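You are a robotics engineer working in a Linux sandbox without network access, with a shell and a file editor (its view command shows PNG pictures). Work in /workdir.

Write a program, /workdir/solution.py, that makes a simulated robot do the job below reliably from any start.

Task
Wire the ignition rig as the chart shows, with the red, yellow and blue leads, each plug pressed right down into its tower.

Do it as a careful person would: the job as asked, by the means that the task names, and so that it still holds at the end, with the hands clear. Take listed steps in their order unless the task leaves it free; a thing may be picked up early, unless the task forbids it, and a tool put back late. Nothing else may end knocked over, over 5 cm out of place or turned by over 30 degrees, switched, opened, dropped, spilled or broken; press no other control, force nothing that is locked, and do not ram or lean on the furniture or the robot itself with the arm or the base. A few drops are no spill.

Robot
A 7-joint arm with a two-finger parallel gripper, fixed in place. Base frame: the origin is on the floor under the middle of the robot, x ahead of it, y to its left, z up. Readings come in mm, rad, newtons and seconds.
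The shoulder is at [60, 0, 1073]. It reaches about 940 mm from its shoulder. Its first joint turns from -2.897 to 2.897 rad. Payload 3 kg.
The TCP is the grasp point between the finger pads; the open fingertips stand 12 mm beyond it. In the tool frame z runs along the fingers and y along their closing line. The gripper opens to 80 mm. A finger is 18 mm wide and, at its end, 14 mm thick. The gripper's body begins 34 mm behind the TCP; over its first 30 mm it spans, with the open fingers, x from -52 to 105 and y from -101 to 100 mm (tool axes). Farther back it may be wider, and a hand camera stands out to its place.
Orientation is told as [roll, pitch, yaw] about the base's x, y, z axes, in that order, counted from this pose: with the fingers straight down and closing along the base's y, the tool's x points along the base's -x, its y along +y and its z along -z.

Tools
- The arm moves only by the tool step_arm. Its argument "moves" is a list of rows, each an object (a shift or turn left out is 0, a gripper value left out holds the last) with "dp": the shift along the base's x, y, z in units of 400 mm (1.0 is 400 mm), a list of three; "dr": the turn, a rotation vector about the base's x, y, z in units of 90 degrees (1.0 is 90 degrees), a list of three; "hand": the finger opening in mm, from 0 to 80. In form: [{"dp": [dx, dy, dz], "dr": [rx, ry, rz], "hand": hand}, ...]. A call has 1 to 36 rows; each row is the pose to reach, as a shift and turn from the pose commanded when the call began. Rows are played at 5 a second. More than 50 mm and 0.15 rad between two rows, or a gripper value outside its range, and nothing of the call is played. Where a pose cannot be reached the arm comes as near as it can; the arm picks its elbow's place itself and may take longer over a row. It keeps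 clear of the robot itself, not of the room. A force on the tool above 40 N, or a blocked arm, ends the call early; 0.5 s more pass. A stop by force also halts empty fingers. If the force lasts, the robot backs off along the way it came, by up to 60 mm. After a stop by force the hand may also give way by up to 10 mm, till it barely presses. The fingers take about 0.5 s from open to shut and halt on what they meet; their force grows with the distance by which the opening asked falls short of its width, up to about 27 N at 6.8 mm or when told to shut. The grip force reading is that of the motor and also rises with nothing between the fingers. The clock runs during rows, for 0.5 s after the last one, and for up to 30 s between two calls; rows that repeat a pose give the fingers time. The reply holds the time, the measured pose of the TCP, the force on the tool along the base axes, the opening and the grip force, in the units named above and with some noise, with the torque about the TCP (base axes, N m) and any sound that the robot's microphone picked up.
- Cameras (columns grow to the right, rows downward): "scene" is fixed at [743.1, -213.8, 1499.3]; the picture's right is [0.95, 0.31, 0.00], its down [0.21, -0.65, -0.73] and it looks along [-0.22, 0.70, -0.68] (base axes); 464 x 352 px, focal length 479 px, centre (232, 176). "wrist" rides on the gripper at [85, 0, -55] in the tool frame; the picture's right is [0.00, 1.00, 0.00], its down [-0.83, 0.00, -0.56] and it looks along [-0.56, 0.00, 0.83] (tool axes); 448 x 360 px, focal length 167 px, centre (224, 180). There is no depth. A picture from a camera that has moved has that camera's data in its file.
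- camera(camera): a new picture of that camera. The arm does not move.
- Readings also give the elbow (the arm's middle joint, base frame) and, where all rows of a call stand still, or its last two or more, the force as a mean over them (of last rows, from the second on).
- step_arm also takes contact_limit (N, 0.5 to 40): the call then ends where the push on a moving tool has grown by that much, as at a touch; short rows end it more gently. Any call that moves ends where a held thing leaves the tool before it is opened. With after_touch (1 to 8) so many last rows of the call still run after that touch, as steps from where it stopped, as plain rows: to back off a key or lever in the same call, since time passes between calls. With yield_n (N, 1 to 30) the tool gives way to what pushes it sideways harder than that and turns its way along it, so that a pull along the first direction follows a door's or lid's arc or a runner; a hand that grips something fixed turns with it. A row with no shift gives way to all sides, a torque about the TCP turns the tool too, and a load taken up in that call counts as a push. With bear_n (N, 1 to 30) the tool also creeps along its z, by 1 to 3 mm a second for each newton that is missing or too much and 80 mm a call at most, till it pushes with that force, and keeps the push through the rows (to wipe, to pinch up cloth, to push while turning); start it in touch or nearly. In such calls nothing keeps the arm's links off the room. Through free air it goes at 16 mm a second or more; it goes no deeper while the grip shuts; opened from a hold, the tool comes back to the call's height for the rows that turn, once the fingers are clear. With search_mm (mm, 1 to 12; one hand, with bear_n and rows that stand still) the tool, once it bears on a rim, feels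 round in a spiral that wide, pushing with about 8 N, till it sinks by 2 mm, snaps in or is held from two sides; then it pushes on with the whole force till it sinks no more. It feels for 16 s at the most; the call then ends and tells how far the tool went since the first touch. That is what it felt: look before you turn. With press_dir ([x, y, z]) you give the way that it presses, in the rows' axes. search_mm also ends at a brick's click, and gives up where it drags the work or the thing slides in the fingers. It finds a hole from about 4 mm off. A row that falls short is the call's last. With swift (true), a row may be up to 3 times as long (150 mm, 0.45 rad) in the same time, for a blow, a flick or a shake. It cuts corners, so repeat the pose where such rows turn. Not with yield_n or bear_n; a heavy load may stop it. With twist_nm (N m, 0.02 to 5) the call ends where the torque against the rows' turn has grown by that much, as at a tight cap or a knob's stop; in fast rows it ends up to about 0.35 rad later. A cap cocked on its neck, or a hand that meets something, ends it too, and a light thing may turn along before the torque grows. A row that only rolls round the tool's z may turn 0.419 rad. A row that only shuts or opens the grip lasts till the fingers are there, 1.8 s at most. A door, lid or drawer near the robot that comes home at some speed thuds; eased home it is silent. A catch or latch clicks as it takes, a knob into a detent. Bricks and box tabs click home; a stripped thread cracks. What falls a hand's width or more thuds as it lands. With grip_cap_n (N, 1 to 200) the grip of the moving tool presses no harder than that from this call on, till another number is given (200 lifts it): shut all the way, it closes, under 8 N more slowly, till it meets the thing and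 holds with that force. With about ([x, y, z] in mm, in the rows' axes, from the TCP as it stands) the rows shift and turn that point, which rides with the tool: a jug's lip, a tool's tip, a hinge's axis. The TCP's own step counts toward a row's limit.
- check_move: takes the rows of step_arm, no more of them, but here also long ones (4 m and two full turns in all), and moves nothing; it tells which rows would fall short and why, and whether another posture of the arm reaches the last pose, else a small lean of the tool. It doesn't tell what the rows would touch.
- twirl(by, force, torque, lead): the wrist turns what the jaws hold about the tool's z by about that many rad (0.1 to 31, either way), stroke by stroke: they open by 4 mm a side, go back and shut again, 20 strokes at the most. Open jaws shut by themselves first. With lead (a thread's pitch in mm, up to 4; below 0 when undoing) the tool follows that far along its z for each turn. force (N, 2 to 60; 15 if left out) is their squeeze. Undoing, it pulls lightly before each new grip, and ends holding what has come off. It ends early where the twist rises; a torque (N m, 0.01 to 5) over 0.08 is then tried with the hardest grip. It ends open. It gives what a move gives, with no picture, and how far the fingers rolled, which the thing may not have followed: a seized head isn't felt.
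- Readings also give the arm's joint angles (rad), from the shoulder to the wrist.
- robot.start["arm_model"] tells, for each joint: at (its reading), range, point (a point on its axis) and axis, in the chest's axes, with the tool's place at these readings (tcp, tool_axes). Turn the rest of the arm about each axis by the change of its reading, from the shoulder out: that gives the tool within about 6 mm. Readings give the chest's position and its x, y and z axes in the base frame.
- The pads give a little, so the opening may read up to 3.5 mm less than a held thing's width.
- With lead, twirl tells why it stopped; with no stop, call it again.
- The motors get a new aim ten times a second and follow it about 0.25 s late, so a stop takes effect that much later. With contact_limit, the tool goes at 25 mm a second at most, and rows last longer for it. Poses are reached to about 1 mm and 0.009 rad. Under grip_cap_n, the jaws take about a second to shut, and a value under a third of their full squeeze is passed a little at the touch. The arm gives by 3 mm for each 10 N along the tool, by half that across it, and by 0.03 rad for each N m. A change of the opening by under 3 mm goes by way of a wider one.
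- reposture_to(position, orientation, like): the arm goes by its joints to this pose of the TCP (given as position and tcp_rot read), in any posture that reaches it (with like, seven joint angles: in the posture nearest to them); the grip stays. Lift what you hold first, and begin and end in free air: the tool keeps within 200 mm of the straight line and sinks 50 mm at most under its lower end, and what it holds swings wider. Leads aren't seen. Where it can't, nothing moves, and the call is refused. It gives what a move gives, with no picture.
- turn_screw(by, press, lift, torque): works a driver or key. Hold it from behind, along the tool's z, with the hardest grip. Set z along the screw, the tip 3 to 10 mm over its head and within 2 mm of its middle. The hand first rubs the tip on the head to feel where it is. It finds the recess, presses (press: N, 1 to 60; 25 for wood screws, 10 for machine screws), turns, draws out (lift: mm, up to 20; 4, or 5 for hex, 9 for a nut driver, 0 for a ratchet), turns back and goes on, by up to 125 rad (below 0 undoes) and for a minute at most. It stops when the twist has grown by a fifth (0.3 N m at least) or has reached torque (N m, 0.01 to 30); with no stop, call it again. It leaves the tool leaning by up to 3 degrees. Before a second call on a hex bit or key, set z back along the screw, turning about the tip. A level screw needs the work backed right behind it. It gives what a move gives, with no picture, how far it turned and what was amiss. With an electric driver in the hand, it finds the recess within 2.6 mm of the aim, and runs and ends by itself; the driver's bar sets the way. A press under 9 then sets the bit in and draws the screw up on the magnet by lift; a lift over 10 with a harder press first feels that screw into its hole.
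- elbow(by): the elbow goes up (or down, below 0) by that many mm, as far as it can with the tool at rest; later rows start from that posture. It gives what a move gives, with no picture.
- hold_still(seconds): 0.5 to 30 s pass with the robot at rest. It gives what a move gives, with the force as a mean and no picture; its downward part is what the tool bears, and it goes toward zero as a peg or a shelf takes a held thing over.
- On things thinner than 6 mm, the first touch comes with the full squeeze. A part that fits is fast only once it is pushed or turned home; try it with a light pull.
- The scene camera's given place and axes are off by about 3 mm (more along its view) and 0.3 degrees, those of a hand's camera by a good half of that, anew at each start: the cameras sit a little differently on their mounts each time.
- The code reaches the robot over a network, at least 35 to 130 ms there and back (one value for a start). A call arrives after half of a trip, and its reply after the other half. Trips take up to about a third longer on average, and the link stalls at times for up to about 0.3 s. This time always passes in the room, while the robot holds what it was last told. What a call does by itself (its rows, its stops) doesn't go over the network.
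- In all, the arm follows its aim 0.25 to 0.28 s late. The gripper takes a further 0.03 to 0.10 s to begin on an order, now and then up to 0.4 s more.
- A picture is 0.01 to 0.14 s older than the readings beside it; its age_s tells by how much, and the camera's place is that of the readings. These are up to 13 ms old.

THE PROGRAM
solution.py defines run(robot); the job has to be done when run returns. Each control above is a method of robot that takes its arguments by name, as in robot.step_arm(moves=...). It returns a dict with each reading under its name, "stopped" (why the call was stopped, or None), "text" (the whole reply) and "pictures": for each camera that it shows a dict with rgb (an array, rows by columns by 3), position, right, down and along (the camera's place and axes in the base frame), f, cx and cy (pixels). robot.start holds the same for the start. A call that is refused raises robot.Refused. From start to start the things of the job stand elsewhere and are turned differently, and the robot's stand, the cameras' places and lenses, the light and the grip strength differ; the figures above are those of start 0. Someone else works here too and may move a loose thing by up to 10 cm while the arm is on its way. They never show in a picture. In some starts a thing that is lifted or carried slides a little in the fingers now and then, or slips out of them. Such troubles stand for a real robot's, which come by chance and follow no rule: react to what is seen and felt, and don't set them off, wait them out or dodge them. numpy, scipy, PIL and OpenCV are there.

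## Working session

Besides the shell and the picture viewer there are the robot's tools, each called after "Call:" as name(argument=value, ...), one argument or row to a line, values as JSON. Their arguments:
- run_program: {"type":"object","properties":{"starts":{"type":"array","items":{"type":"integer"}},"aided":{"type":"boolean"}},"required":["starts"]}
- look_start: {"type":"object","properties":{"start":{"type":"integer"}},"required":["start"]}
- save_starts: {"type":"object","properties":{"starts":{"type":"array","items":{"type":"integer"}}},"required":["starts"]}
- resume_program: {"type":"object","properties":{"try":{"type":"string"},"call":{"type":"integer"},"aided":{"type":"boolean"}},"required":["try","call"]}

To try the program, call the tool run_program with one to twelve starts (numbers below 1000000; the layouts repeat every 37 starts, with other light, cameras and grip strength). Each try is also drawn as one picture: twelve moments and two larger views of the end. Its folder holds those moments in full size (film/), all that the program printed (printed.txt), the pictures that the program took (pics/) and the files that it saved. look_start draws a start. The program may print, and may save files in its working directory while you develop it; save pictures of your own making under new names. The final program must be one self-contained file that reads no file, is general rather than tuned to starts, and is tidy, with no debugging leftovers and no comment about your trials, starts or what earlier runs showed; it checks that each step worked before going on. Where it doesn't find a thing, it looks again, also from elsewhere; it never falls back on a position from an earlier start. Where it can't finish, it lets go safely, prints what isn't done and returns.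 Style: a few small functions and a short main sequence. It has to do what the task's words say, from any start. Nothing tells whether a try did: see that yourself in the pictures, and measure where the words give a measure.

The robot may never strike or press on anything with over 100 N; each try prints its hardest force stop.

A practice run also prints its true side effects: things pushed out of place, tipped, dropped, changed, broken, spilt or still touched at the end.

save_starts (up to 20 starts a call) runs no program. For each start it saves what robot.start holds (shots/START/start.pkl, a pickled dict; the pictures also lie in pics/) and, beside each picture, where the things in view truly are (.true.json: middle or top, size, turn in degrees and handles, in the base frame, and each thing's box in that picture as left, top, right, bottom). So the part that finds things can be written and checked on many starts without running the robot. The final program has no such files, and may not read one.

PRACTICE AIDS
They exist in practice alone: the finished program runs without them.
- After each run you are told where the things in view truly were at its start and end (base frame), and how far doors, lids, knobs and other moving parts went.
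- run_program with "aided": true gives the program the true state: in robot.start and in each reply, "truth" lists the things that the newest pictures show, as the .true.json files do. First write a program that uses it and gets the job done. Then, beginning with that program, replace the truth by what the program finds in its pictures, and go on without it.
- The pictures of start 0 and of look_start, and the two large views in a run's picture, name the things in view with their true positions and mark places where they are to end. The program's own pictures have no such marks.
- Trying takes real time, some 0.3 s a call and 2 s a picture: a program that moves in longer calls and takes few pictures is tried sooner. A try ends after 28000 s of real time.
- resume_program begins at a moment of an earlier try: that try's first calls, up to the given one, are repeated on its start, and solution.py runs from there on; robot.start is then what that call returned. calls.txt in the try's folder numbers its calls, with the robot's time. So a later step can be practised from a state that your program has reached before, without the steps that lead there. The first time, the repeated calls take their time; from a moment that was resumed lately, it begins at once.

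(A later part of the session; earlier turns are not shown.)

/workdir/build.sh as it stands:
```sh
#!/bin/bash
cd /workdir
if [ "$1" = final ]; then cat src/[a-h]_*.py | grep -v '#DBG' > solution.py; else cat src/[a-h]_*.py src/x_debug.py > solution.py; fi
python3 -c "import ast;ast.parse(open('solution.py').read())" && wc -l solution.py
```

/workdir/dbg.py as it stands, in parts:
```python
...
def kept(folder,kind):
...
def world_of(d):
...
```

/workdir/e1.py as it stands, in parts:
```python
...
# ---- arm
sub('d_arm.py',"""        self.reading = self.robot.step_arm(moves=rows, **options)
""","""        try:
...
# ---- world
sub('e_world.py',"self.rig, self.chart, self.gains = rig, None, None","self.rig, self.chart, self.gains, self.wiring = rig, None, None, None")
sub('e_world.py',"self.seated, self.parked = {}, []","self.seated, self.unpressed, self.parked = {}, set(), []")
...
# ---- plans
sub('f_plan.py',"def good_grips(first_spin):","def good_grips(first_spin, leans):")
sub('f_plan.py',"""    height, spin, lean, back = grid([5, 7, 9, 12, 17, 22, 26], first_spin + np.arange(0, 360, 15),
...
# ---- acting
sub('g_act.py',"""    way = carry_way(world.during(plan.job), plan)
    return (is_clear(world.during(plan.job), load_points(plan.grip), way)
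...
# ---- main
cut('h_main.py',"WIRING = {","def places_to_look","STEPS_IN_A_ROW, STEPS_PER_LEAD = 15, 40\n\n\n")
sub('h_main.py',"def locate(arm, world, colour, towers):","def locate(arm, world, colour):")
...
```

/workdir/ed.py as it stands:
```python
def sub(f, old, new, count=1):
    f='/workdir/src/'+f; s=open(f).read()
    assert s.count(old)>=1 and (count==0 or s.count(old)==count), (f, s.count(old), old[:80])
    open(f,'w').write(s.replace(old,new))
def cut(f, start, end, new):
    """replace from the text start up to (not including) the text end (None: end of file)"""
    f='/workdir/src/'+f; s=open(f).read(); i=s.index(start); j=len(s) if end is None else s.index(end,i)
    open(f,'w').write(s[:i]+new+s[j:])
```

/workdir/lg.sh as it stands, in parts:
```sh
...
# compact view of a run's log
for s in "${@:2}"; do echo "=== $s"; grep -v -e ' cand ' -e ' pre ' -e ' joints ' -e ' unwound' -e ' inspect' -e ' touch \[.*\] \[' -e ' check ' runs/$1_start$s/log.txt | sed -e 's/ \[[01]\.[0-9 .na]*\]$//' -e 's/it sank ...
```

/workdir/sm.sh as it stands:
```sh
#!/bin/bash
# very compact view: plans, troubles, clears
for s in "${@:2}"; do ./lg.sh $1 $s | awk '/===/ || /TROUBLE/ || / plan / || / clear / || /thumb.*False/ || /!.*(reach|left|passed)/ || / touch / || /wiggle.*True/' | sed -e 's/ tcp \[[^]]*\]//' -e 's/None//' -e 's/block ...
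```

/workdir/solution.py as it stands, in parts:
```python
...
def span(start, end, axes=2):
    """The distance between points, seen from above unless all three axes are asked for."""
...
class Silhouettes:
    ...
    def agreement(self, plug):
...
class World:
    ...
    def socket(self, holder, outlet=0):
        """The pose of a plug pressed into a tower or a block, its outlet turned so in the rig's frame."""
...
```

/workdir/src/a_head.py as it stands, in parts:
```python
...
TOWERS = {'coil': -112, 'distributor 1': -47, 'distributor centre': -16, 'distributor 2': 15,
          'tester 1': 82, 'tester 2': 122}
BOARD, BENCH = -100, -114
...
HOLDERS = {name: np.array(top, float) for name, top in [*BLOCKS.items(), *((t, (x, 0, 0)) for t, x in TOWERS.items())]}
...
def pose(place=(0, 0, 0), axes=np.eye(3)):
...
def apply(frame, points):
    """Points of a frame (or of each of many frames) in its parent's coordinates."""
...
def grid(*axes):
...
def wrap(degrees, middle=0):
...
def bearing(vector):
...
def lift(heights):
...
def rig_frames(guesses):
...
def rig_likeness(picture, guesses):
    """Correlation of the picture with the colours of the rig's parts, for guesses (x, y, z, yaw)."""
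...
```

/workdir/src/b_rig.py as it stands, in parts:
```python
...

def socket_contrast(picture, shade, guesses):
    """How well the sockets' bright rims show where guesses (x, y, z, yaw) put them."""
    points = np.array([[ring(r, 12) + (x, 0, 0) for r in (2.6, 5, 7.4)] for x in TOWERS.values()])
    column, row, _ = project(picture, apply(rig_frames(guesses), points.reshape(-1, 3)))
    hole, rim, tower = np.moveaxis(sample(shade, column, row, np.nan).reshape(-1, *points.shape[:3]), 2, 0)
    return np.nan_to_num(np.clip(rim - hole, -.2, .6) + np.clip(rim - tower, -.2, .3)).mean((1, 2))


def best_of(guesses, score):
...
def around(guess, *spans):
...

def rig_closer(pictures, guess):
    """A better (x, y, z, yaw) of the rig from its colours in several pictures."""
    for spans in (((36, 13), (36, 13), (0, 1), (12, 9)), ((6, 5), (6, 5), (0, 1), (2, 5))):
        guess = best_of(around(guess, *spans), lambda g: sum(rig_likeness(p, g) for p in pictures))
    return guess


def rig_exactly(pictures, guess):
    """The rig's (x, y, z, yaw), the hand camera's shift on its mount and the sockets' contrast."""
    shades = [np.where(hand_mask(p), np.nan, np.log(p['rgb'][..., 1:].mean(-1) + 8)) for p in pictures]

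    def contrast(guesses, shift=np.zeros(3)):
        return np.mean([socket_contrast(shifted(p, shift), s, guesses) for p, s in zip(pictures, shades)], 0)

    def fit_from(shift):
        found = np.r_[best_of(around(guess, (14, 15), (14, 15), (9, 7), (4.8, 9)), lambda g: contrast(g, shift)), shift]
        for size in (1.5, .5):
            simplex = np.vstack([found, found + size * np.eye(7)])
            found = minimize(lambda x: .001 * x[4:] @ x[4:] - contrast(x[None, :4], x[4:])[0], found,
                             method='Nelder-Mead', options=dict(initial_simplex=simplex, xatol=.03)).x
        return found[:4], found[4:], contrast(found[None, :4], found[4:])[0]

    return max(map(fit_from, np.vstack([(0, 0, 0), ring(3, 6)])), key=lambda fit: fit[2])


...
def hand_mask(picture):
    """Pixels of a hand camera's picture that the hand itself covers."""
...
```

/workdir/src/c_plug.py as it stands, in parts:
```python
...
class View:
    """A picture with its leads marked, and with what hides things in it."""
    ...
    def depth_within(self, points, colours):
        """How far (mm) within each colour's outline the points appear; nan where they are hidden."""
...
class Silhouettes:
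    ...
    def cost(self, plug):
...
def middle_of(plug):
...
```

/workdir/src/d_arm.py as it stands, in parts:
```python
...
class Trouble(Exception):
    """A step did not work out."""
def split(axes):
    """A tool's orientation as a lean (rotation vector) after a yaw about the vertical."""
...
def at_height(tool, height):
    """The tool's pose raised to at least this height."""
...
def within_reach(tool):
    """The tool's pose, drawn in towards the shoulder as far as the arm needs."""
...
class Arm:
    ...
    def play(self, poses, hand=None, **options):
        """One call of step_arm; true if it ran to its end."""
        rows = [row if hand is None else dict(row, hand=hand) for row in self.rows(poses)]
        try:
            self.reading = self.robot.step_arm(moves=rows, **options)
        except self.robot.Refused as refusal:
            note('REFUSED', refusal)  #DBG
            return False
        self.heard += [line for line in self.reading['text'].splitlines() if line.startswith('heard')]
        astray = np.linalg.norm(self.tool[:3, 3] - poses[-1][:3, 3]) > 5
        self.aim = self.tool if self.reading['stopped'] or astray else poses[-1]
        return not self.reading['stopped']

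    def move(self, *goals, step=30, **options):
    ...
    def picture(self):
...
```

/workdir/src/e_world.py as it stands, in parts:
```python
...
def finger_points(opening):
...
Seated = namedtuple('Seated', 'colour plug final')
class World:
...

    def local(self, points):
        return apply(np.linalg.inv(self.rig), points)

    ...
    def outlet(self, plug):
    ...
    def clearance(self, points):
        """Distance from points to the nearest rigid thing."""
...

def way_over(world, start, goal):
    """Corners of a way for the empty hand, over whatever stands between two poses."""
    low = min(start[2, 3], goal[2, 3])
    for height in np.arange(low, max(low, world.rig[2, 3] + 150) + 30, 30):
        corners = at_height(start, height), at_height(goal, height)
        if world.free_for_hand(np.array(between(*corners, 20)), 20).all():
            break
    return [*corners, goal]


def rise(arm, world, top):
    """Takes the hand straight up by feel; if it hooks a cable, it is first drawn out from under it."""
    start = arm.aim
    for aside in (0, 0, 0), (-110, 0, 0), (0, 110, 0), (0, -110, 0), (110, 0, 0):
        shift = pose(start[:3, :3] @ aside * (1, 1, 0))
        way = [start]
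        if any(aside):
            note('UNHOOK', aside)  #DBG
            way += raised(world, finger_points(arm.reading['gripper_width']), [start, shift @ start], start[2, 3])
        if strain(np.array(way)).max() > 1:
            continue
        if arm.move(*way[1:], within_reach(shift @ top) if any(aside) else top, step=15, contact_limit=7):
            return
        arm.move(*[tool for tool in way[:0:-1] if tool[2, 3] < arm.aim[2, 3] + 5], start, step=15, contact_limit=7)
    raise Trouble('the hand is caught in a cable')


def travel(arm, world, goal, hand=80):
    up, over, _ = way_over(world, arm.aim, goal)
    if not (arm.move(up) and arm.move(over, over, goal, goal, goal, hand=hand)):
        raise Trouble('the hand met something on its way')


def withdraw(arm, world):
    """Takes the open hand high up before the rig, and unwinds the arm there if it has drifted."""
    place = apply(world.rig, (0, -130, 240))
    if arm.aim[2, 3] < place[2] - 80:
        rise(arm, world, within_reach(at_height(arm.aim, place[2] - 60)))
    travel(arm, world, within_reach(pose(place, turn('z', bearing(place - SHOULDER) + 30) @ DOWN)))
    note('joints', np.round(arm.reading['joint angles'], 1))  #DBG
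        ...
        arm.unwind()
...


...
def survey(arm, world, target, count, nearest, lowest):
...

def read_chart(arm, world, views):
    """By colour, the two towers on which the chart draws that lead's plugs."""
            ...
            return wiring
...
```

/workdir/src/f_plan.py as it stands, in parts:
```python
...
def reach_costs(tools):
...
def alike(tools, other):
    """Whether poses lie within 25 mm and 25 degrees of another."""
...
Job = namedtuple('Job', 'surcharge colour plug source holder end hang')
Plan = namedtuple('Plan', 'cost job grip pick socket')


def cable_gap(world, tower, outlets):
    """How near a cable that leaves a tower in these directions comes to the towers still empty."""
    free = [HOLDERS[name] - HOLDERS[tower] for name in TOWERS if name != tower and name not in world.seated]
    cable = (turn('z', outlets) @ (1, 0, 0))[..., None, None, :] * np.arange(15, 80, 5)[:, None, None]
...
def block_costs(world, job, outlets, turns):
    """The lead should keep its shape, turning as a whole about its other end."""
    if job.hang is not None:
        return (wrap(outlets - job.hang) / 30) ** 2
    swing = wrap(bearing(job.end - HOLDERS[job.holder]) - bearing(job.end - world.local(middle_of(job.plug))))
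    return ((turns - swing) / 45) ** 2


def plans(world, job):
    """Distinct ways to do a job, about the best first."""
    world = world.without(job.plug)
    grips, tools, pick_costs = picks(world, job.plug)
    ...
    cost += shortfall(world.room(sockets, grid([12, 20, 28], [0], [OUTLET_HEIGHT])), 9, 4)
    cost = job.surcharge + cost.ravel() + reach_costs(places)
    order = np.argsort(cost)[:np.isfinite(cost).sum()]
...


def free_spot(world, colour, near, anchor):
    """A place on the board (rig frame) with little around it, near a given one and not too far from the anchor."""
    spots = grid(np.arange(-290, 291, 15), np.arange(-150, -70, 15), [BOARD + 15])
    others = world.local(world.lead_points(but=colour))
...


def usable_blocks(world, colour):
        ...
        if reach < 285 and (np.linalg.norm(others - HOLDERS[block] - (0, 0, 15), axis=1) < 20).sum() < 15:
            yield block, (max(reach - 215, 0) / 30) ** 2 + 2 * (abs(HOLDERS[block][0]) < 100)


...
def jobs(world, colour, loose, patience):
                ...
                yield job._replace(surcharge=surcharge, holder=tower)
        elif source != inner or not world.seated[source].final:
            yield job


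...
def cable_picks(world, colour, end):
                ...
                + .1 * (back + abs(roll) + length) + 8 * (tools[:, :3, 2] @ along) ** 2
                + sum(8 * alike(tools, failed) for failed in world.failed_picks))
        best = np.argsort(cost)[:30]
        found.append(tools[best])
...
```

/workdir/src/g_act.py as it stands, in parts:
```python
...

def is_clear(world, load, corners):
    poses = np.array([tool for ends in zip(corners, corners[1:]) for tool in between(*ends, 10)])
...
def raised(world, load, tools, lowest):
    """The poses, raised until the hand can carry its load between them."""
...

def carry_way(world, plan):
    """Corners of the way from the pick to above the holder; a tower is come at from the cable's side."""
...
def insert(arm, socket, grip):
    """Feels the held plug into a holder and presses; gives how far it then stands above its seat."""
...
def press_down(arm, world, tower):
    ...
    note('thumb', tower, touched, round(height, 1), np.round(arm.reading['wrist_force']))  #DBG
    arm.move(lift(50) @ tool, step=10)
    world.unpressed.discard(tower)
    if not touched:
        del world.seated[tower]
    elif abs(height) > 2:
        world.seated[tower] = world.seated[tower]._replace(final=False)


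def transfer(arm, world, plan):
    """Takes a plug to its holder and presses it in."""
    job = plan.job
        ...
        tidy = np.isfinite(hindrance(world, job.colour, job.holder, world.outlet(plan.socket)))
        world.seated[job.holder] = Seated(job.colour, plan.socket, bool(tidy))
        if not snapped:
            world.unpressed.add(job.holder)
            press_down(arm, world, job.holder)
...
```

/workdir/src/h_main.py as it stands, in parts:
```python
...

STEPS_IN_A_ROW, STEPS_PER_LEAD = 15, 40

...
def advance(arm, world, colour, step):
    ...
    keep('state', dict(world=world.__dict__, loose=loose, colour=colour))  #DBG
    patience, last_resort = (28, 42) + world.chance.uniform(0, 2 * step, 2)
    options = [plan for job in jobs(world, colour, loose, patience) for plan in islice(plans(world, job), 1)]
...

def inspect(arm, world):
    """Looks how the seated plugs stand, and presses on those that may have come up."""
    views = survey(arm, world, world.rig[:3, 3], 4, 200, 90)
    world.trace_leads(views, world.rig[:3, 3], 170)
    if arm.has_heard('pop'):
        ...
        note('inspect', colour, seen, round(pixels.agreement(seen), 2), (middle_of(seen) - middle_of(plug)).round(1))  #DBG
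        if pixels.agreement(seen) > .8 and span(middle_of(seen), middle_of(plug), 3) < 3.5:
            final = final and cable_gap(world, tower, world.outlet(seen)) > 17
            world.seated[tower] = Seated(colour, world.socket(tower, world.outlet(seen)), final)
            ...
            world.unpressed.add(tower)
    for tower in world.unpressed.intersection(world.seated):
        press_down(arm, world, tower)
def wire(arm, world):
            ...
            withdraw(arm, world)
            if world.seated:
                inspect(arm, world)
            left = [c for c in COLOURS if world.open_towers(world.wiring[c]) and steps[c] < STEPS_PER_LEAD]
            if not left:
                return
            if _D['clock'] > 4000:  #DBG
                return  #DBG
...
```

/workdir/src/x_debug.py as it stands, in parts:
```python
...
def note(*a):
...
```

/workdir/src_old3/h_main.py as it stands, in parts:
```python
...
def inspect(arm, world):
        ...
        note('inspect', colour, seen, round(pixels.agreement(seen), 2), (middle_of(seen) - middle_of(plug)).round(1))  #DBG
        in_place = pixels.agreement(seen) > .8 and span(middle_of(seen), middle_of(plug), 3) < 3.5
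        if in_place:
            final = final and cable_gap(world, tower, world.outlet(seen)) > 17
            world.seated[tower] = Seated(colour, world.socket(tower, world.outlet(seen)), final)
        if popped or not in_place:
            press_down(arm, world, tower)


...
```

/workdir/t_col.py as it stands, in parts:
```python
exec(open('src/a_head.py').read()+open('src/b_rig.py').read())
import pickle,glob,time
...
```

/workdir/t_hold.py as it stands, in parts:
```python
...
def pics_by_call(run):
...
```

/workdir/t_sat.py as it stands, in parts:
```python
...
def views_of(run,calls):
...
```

```bash
cd /workdir; cat > /tmp/e2.py <<'EOF'
import sys; sys.path.insert(0,'/workdir')
from ed import *
s=open('/workdir/src/g_act.py').read()
part=s[s.index('def is_clear'):s.index('def carry_way')]
sub('g_act.py',part,'')
sub('e_world.py','def way_over',part+'def way_over')
cut('e_world.py','def rise(arm','def travel','''def rise(arm, world):
    """Takes the empty hand straight up by feel; if it hooks a cable, it goes back and draws out aside."""
    start, fingers = arm.aim, finger_points(arm.reading['gripper_width'])
    for aside in (0, 0, 0), (-110, 0, 0), (0, 110, 0), (0, -110, 0), (110, 0, 0):
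        note('UNHOOK', aside) if any(aside) else None  #DBG
        way = raised(world, fingers, [start, within_reach(pose(start[:3, :3] @ aside * (1, 1, 0)) @ start)], start[2, 3])
        if arm.move(*way, within_reach(at_height(way[1], world.rig[2, 3] + 180)), step=15, contact_limit=7):
            return
        sunk = lift(min(way[0][2, 3] - arm.aim[2, 3], 0)) @ arm.aim
        arm.move(sunk, at_height(start, sunk[2, 3]), start, step=15, contact_limit=7)
    raise Trouble('the hand is caught in a cable')


''')
sub('e_world.py','''    if arm.aim[2, 3] < place[2] - 80:
        rise(arm, world, within_reach(at_height(arm.aim, place[2] - 60)))
''','''    if arm.aim[2, 3] < place[2] - 80:
        rise(arm, world)
''')
sub('g_act.py','''    arm.move(lift(50) @ tool, step=10)
    world.unpressed.discard(tower)
    if not touched:
        del world.seated[tower]
    elif abs(height) > 2:
        world.seated[tower] = world.seated[tower]._replace(final=False)
''','''    arm.move(lift(30) @ tool, step=10)
    world.unpressed.discard(tower)
    if not touched:
        del world.seated[tower]
    elif abs(height) > 2:
        world.seated[tower] = world.seated[tower]._replace(final=False)
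    rise(arm, world)
''')
sub('g_act.py','''        if not snapped:
            world.unpressed.add''','''        if not snapped or height > .3:
            world.unpressed.add''')
sub('g_act.py','''        world.seated[job.holder] = Seated(job.colour, plug''' if 0 else '''        world.seated[job.holder] = Seated(job.colour, plan.socket, bool(tidy))''','''        world.seated[job.holder] = Seated(job.colour, plan.socket, tidy or world.has_reseated(job.holder))''')
sub('e_world.py','''    def local(self''','''    def has_reseated(self, tower):
        return self.tries[tower, tower, False] > 1

    def local(self''')
sub('h_main.py','''            final = final and cable_gap(world, tower, world.outlet(seen)) > 17''','''            final = final and (cable_gap(world, tower, world.outlet(seen)) > 17 or world.has_reseated(tower))''')
# jobs
sub('f_plan.py','''        elif source != inner or not world.seated[source].final:
            yield job
''','''        elif source == inner and world.seated[source].final:
            yield job._replace(surcharge=20, holder=outer)
        else:
            yield job._replace(surcharge=10 * (source == outer))
''')
sub('f_plan.py','''Plan = namedtuple('Plan', 'cost job grip pick socket')
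''','''Plan = namedtuple('Plan', 'cost job grip pick socket')


def kind_of(job):
    return job.source or job.colour, job.holder, job.hang is not None
''')
sub('f_plan.py','''    cost = job.surcharge + cost.ravel() + reach_costs(places)''','''    cost = job.surcharge + 5 * world.tries[kind_of(job)] + cost.ravel() + reach_costs(places)''')
sub('f_plan.py','''    """The lead should keep its shape, turning as a whole about its other end."""
    if job.hang is not None:
        return (wrap(outlets - job.hang) / 30) ** 2
    swing = wrap(bearing(job.end - HOLDERS[job.holder]) - bearing(job.end - world.local(middle_of(job.plug))))
    return ((turns - swing) / 45) ** 2
''','''    """The lead should keep its shape, turning as a whole about its other end.

    Close before the rig, the hand only gets at a plug whose outlet does not point along the row.
    """
    cramped = (abs(HOLDERS[job.holder][0]) < 100) * (3 + 8 * np.cos(np.radians(outlets)) ** 2)
    if job.hang is not None:
        return cramped + (wrap(outlets - job.hang) / 30) ** 2
    swing = wrap(bearing(job.end - HOLDERS[job.holder]) - bearing(job.end - world.local(middle_of(job.plug))))
    return cramped + ((turns - swing) / 45) ** 2
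''')
sub('f_plan.py',''' ** 2 + 2 * (abs(HOLDERS[block][0]) < 100)
''',''' ** 2
''')
sub('f_plan.py','np.arange(-150, -70, 15), [BOARD + 15])','np.arange(-135, -70, 15), [BOARD + 15])')
sub('f_plan.py','''                + sum(8 * alike(tools, failed) for failed in world.failed_picks))
        best''','''                + 20 * (back > 8) * (world.clearance(middle) > 8)
                + sum(8 * alike(tools, failed) for failed in world.failed_picks))
        best''')
sub('h_main.py','''            transfer(arm, world, plan)
''','''            world.tries[kind_of(job)] += 1
            transfer(arm, world, plan)
''')
sub('h_main.py','(28, 42) + world.chance.uniform(0, 2 * step, 2)','(32, 52) + world.chance.uniform(-1, 1.5, 2) * min(step, 15)')
sub('h_main.py','STEPS_IN_A_ROW, STEPS_PER_LEAD = 15, 40','STEPS_IN_A_ROW, STEPS_PER_LEAD = 25, 50')
sub('h_main.py',"_D['clock'] > 4000","_D['clock'] > 7000")
EOF
python3 /tmp/e2.py; ./build.sh; cat t_hold.py | head -40; cat dbg.py
```

```text
1584 solution.py
from dbg import *
import json,re,sys
from PIL import Image
def load(f):
    d=json.load(open(f[:-3]+'json')); p={k:np.array(v) if isinstance(v,list) else v for k,v in d.items()}; p['rgb']=np.array(Image.open(f).convert('RGB')); return p
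def campose(p): 
    A=np.array([p['right'],p['down'],p['along']]).T; return pose(p['position'],Rotation.from_matrix(A).as_matrix())
def pics_by_call(run):
    calls=[int(l.split()[0]) for l in open(run+'/calls.txt') if l.split()[-1]=='camera'][1:]
    fs=sorted(glob.glob(run+'/pics/*_wrist.png'),key=lambda f:int(f.split('/')[-1].split('_')[0]))[1:]
    assert len(calls)==len(fs),(len(calls),len(fs))
    return dict(zip(calls,fs))
def nums(s): return [float(x) for x in re.findall(r'-?\d+\.?\d*',s)]
def cases(run):
    s=int(run.split('start')[1]); st=pickle.load(open(f'shots/{s}/start.pkl','rb'))
    T0=pose(st['position'],Rotation.from_euler('xyz',st['tcp_rot']).as_matrix()@DOWN); mount=np.linalg.inv(T0)@campose(st['pictures']['wrist'])
    P=pics_by_call(run); W=world_of(kept(run,'state')[0][1]['world'])
    for l in open(run+'/log.txt'):
        w=l.split()
        if w[1]=='rig': shift=np.array(nums(l)[5:8])
        if w[1]=='hold':
            p=load(P[int(w[0])]); tool=campose(p)@np.linalg.inv(mount); col=w[2]
            at=np.array(nums(l[l.index('at'):l.index('out')])); out=nums(l[l.index('out'):l.index('axis')])[0]; err=np.array(nums(l[l.index('err'):l.index('yaw')]))
            yaw=nums(l[l.index('yaw'):l.index('tilt')])[0]; tt=nums(l[l.index('tilt'):])
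            holder=min(HOLDERS,key=lambda h:np.linalg.norm(HOLDERS[h][:2]-at[:2]))
            plug=lift(22)@W.socket(holder,out)
            p=shifted(dict(p,tool=tool,opening=tt[-1]),shift)
            yield dict(run=run,n=int(w[0]),p=p,plug=plug,col=col,err=err,yaw=yaw,tilt=tt[1],W=W,holder=holder,at=at)
if __name__=='__main__':
    C=[c for r in sorted(glob.glob('runs/014_*')) for c in cases(r)]
    pickle.dump([{k:(v if k!='W' else dict(rig=v.rig,gains=v.gains)) for k,v in c.items()} for c in C],open('holds.pkl','wb'))
    bad=[c for c in C if c['tilt']>=7 or np.linalg.norm(c['err'])>3.5]
    print(len(C),[(c['run'][-7:],c['n'],c['holder'],c['err'],c['yaw'],c['tilt']) for c in bad])
    ims=[crop(c['p'],[c['plug']],middle_of(c['plug'])-(0,0,8),45,220) for c in bad+C[:18-len(bad)]]
    G(ims,6,'v/a.png')
from lib import *
import pickle
from show import grid as G
np.set_printoptions(precision=2,suppress=True,linewidth=200)
def cmp(plug,truth,col):
    c=apply(plug,(4.5,0,10)); T=[t for t in truth if t['name']==col+' plug']
    t=min(T,key=lambda t:np.linalg.norm(c-t['centre']))
    return (c-t['centre']).round(1), round(wrap(bearing(plug[:3,0])-t['yaw'])), round(np.degrees(np.arccos(plug[2,2]))-t['tilt']), t['tilt']
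def crop(pic,plugs,mid,half=45,size=200,mask=None):
    u,v,d=project(pic,np.asarray(mid,float)); h=half*pic['f']/d; s=size/(2*h)
    M=np.array([[s,0,-(u-h)*s],[0,s,-(v-h)*s]])
    im=pic['rgb'] if mask is None else np.dstack([(np.clip(mask,0,1)*255).astype(np.uint8)]*3)
    im=cv2.warpAffine(im,M,(size,size),flags=cv2.INTER_CUBIC)
    for plug,colr in zip(plugs,[(0,255,0),(255,0,255),(0,255,255)]):
        for a,b in (((0,0,-14),(0,0,34)),((0,0,26),(22,0,26))):
            q=np.stack(project(pic,apply(plug,[a,b]))[:2],1)@M[:,:2].T+M[:,2]
            cv2.line(im,tuple(q[0].round().astype(int)),tuple(q[1].round().astype(int)),colr,1,cv2.LINE_AA)
        q=np.stack(project(pic,apply(plug,ring(8,16)))[:2],1)@M[:,:2].T+M[:,2]
        cv2.polylines(im,[q.round().astype(np.int32)],True,colr,1,cv2.LINE_AA)
    return im
import glob
def kept(folder,kind):
    out=[]
    with open(folder+'/kept.pkl','rb') as f:
        while True:
            try: k=pickle.load(f)
            except Exception: break
            if k[0]==kind: out.append(k[1:])
    return out
def world_of(d):
    W=World(d['rig']); W.__dict__.update(d); W.seated={k:Seated(*v) for k,v in W.seated.items()}; W.wiring={'red':['coil','distributor centre'],'yellow':['distributor 1','tester 1'],'blue':['distributor 2','tester 2']}; return W
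```

```bash
cd /workdir; cat t_move.py; grep -l "def views_of" *.py; sed -n '/def views_of/,/^def \|^if /p' t_clear.py; tail -30 runs/016_start2/printed.txt; ls runs/016_start2
```

```text
from t_sat import *
out=[]
for run in sorted(glob.glob('runs/016_start*')):
    L=open(run+'/log.txt').read().splitlines(); W=world_of(kept(run,'state')[0][1]['world']); P=sorted(pics_by_call(run))
    calls=sorted({int(l.split()[0]) for l in L if ' inspect ' in l}); g=np.r_[W.rig[:3,3],bearing(W.rig[:3,0])]
    for c in calls[::4]+calls[-1:]+([1760] if run.endswith('t2') else []):
        pics=views_of(run,[k for k in P if k<=c][-4:]); b=rig_closer(pics,g); lk=np.mean([rig_likeness(p,np.array([g,b])) for p in pics],0)
        out.append((*(b-g),*lk))
        if lk[1]-lk[0]>.04: print(run,c,(b-g),lk)
O=np.array(out); print(len(O)); print(np.percentile(abs(O),(5,50,90,95),axis=0))
t_sat.py
Trying again: the lead is not between the fingers.
Trying again: the lead is not between the fingers.
Trying again: the lead is not between the fingers.
Trying again: the lead is not between the fingers.
Trying again: the lead caught on something or slipped out.
Trying again: the fingers met something beside the lead.
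Trying again: the lead is not between the fingers.
Trying again: the fingers met something beside the lead.
Trying again: the plug did not come with the fingers.
Trying again: the fingers met something beside the lead.
Trying again: the fingers met something beside the lead.
Not done: the plug for coil is not seated.
Not done: the plug for distributor 1 is not seated.
Not done: the plug for distributor centre is not seated.
Not done: the plug for distributor 2 is not seated.
Not done: the plug for tester 1 is not seated.
Not done: the plug for tester 2 is not seated.
seated 0 clock 4038.3 calls 1916 real 3616
calls.txt
film
film.png
kept.pkl
log.txt
pics
printed.txt
solution.py
```

```bash
cd /workdir; sed -n '/def views_of/,/^def \|^if /p' t_sat.py; cat > t_follow.py <<'EOF'
from t_sat import *
import time
def shade_of(p): return np.where(hand_mask(p), np.nan, np.log(p['rgb'][..., 1:].mean(-1) + 8))
def follow(world, views, old):
    shades=[shade_of(v.picture) for v in views]
    def likeness(g): return np.mean([rig_likeness(v.picture,g) for v in views],0)
    def marks(g):
        boots=[np.nan_to_num(v.depth_within(apply(rig_frames(g), grid([TOWERS[t]],[0],[7,17,27])),[s.colour])[0]).clip(0,7).mean(1)/70 for v in views for t,s in world.seated.items()]
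        return (sum(socket_contrast(v.picture,s,g) for v,s in zip(views,shades))+sum(boots))/len(views)
    rough=best_of(around(old,(108,25),(108,25),(0,1),(30,13)),likeness)
    rough=rig_closer([v.picture for v in views],rough)
    new=rough
    for spans in (((15,16),(15,16),(0,1),(6,9)),((2,9),(2,9),(0,1),(1,5))):
        new=best_of(around(new,*spans),marks)
    return rough,new,likeness(np.array([old,new])),marks(np.array([old,new]))
rng=np.random.default_rng(0)
for run in sorted(glob.glob('runs/016_start*')):
    S=kept(run,'state'); P=sorted(pics_by_call(run)); L=open(run+'/log.txt').read().splitlines()
    calls=sorted({int(l.split()[0]) for l in L if ' inspect ' in l})
    for c in [calls[0],calls[len(calls)//2],calls[-1]]+([1760] if run.endswith('t2') else []):
        st=[s for s in S if s[0]>=c] or S[-1:]
        W=world_of((st[0] if c!=1760 else [s for s in S if s[0]<c][-1])[1]['world']); g=np.r_[W.rig[:3,3],bearing(W.rig[:3,0])]
        old=g+np.r_[rng.uniform(-60,60,2),0,rng.uniform(-12,12)]*(c!=1760)
        views=[View(p,rig_frames(old),W.gains) for p in views_of(run,[k for k in P if k<=c][-4:])]
        t=time.time(); r,n,lk,mk=follow(W,views,old)
        print(run[5:],c,len(W.seated),(r-g)[[0,1,3]].round(),(n-g)[[0,1,3]].round(1),lk,mk,round(time.time()-t,1))
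EOF
python3 t_follow.py
```

```text
def views_of(run,calls):
    s=int(run.split('start')[1]); st=pickle.load(open(f'shots/{s}/start.pkl','rb'))
    T0=pose(st['position'],Rotation.from_euler('xyz',st['tcp_rot']).as_matrix()@DOWN); mount=np.linalg.inv(T0)@campose(st['pictures']['wrist'])
    P=pics_by_call(run)
    shift=[np.array(nums(l)[5:8]) for l in open(run+'/log.txt') if l.split()[1]=='rig'][0]
    out=[]
    for c in calls:
        p=load(P[max(k for k in P if k<=c)]); out.append(shifted(dict(p,tool=campose(p)@np.linalg.inv(mount),opening=80),shift))
    return out
if __name__=='__main__':
016_start18 115 1 [-2.  5.  4.] [ 0.4  0.4 -0. ] [0.13 0.42] [-0.    0.42] 0.9
016_start18 388 3 [-4. 11. -1.] [ 0.5  0.6 -0.1] [0.04 0.36] [0.06 0.52] 0.9
016_start18 595 5 [-2. 10.  3.] [ 0.8 -0.5  0. ] [0.21 0.33] [0.09 0.55] 0.8
016_start2 73 1 [ 4.  2. -1.] [ 0.2 -0.1  0.1] [0.08 0.42] [0.01 0.53] 0.6
016_start2 926 2 [1. 4. 1.] [-0.1  0.   0. ] [0.08 0.46] [0.01 0.58] 0.7
016_start2 1760 4 [-36.   6.  -1.] [-37.   -3.   -2.5] [0.05 0.28] [0.03 0.58] 0.7
016_start2 1760 4 [-36.   6.  -1.] [-37.   -3.   -2.5] [0.05 0.28] [0.03 0.58] 0.9
016_start23 112 1 [3. 2. 1.] [-0.1 -0.   0. ] [0.12 0.47] [0.02 0.5 ] 0.9
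016_start23 487 3 [2. 4. 1.] [ 0.3  0.  -0.1] [0.2  0.43] [0.   0.51] 0.7
016_start23 864 5 [-2.  7. -0.] [ 1.2 -0.2  0.1] [0.03 0.33] [0.01 0.41] 0.9
016_start28 113 1 [ 5.  2. -1.] [ 0.1 -0.3  0.2] [0.21 0.39] [0.02 0.42] 0.7
016_start28 486 2 [-3.  9. -2.] [-0.4 -0.5 -0.1] [0.23 0.43] [0.02 0.45] 0.7
016_start28 794 5 [1. 5. 1.] [-0.2 -0.3 -0.6] [0.08 0.31] [0.03 0.48] 0.7
016_start29 114 1 [-2.  9. -0.] [-0.1  0.1  0.2] [0.29 0.46] [0.03 0.4 ] 0.9
016_start29 321 3 [-7.  8.  2.] [ 0.3  0.5 -0.1] [0.23 0.4 ] [0.02 0.49] 1.0
016_start29 529 5 [-4.  3.  1.] [-0.2  0.8 -0. ] [0.04 0.36] [0.01 0.48] 1.1
016_start34 80 1 [7. 4. 4.] [ 0.1 -0.1 -0.1] [-0.06  0.44] [0.02 0.61] 0.9
016_start34 333 3 [ 5. -9.  3.] [ 0.2 -0.3 -0.1] [0.07 0.41] [0.03 0.63] 0.9
016_start34 602 5 [ 1.  6. -0.] [-0.7 -1.  -0.2] [-0.04  0.32] [0.03 0.61] 1.0Traceback (most recent call last):
  File "/workdir/t_follow.py", line 24, in <module>
    views=[View(p,rig_frames(old),W.gains) for p in views_of(run,[k for k in P if k<=c][-4:])]
                                                    ~~~~~~~~^^^^^^^^^^^^^^^^^^^^^^^^^^^^^^^^^
  File "/workdir/t_sat.py", line 3, in views_of
    s=int(run.split('start')[1]); st=pickle.load(open(f'shots/{s}/start.pkl','rb'))
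                                                 ~~~~^^^^^^^^^^^^^^^^^^^^^^^^^^^^^
FileNotFoundError: [Errno 2] No such file or directory: 'shots/37/start.pkl'
```

```bash
cd /workdir; cat > /tmp/e3.py <<'EOF'
import sys; sys.path.insert(0,'/workdir')
from ed import *
sub('b_rig.py','''def socket_contrast(''','''def shade_of(picture):
    return np.where(hand_mask(picture), np.nan, np.log(picture['rgb'][..., 1:].mean(-1) + 8))


def socket_contrast(''')
sub('b_rig.py','''    shades = [np.where(hand_mask(p), np.nan, np.log(p['rgb'][..., 1:].mean(-1) + 8)) for p in pictures]
''','''    shades = [shade_of(picture) for picture in pictures]
''')
cut('b_rig.py','def rig_closer','def rig_exactly','''def rig_closer(pictures, guess, *wider):
    """A better (x, y, z, yaw) of the rig from its colours in several pictures."""
    for spans in (*wider, ((36, 13), (36, 13), (0, 1), (12, 9)), ((6, 5), (6, 5), (0, 1), (2, 5))):
        guess = best_of(around(guess, *spans), lambda g: sum(rig_likeness(p, g) for p in pictures))
    return guess


''')
sub('e_world.py','''def read_chart(''','''def follow_rig(world, views):
    """Keeps up with a board that has been shifted, by its open sockets and its plugs; true if it has been."""
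    def marks(guesses):
        total = sum(socket_contrast(view.picture, shade_of(view.picture), guesses) for view in views)
        for tower, seated in world.seated.items():
            boots = apply(rig_frames(guesses), grid([TOWERS[tower]], [0], [7, 17, 27]))
            depths = np.nan_to_num([view.depth_within(boots, [seated.colour])[0] for view in views])
            total += depths.clip(0, 7).mean(2).sum(0) / 70
        return total / len(views)

    old = np.r_[world.rig[:3, 3], bearing(world.rig[:3, 0])]
    new = rig_closer([view.picture for view in views], old, ((108, 25), (108, 25), (0, 1), (30, 13)))
    for spans in (((15, 16), (15, 16), (0, 1), (6, 9)), ((2, 9), (2, 9), (0, 1), (1, 5))):
        new = best_of(around(new, *spans), marks)
    before, after = marks(np.array([old, new]))
    note('follow', (new - old).round(1), round(before, 2), round(after, 2))  #DBG
    if after < max(before + .15, .3):
        return False
    shift, world.rig = rig_frames(new) @ np.linalg.inv(world.rig), rig_frames(new)
    world.seated = {tower: seated._replace(plug=shift @ seated.plug) for tower, seated in world.seated.items()}
    world.leads = {colour: apply(shift, points) for colour, points in world.leads.items()}
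    world.parked = [shift @ plug for plug in world.parked]
    return True


def read_chart(''')
sub('h_main.py','''    """Looks how the seated plugs stand, and presses on those that may have come up."""
    views = survey(arm, world, world.rig[:3, 3], 4, 200, 90)
''','''    """Looks how the rig and the seated plugs stand, and presses on those that may have come up."""
    views = survey(arm, world, world.rig[:3, 3], 4, 200, 90)
    if not views or follow_rig(world, views):
        raise Trouble('the rig is not where it was')
''')
sub('h_main.py','''            if world.seated:
                inspect(arm, world)
''','''            inspect(arm, world)
''')
sub('d_arm.py','''        except self.robot.Refused as refusal:
            note('REFUSED', refusal)  #DBG
''','''        except self.robot.Refused:
            note('REFUSED', __import__('traceback').format_exc()[-200:])  #DBG
''')
EOF
python3 /tmp/e3.py; sed -i "s/-e ' check ' runs/-e ' check ' -e ' follow ' runs/" lg.sh; sed -i 's#/wiggle.\*True/#/wiggle.*True/ || /UNHOOK/ || /REFUSED/#' sm.sh; ./build.sh; grep -h ' inspect ' runs/016_*/log.txt | sed 's/.*\[\(.*\)\]$/\1/' | awk '{print $3}' | python3 -c "
import sys,numpy as np
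a=np.array([float(x) for x in sys.stdin if x.strip()]); print(len(a),np.percentile(a,(1,5,25,50,75,95,99)))"; grep ' inspect red' runs/016_start28/log.txt | tail -4
```

```text
1614 solution.py
586 [-1.7   -1.5   -1.1   -0.8   -0.4    0.6    2.145]
743 inspect red at [-18.   5.  11.] out 120 axis -109 err [-0.4  0.2  0.3] yaw-1 tilt 2/1 0.98 [0.2 0.3 1.2]
743 inspect red at [-110.    4.    9.] out 57 axis -38 err [-0.5  0.9 -0.2] yaw+3 tilt 3/1 0.98 [ 0.1  0.4 -1.2]
794 inspect red at [-18.   5.  11.] out 120 axis -115 err [-0.3  0.4  0.3] yaw-2 tilt 1/1 0.97 [0.4 0.6 1.3]
794 inspect red at [-110.    4.    9.] out 58 axis -35 err [-0.5  0.8 -0.1] yaw+4 tilt 3/1 0.98 [ 0.1  0.3 -1. ]
```

```bash
cd /workdir; cat > /tmp/e4.py <<'EOF'
import sys; sys.path.insert(0,'/workdir')
from ed import *
cut('h_main.py',"        if pixels.agreement(seen) > .8 and span","    for tower in world.unpressed.inter",'''        in_place = pixels.agreement(seen) > .8 and span(middle_of(seen), middle_of(plug), 3) < 3.5
        if in_place:
            final = final and (cable_gap(world, tower, world.outlet(seen)) > 17 or world.has_reseated(tower))
            world.seated[tower] = Seated(colour, world.socket(tower, world.outlet(seen)), final)
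        if not in_place or seen[2, 3] > plug[2, 3] + 1.1:
            world.unpressed.add(tower)
''')
EOF
python3 /tmp/e4.py; ./build.sh; python3 -m pyflakes solution.py 2>&1 | head
```

```text
1615 solution.py
python3.13: No module named pyflakes
```

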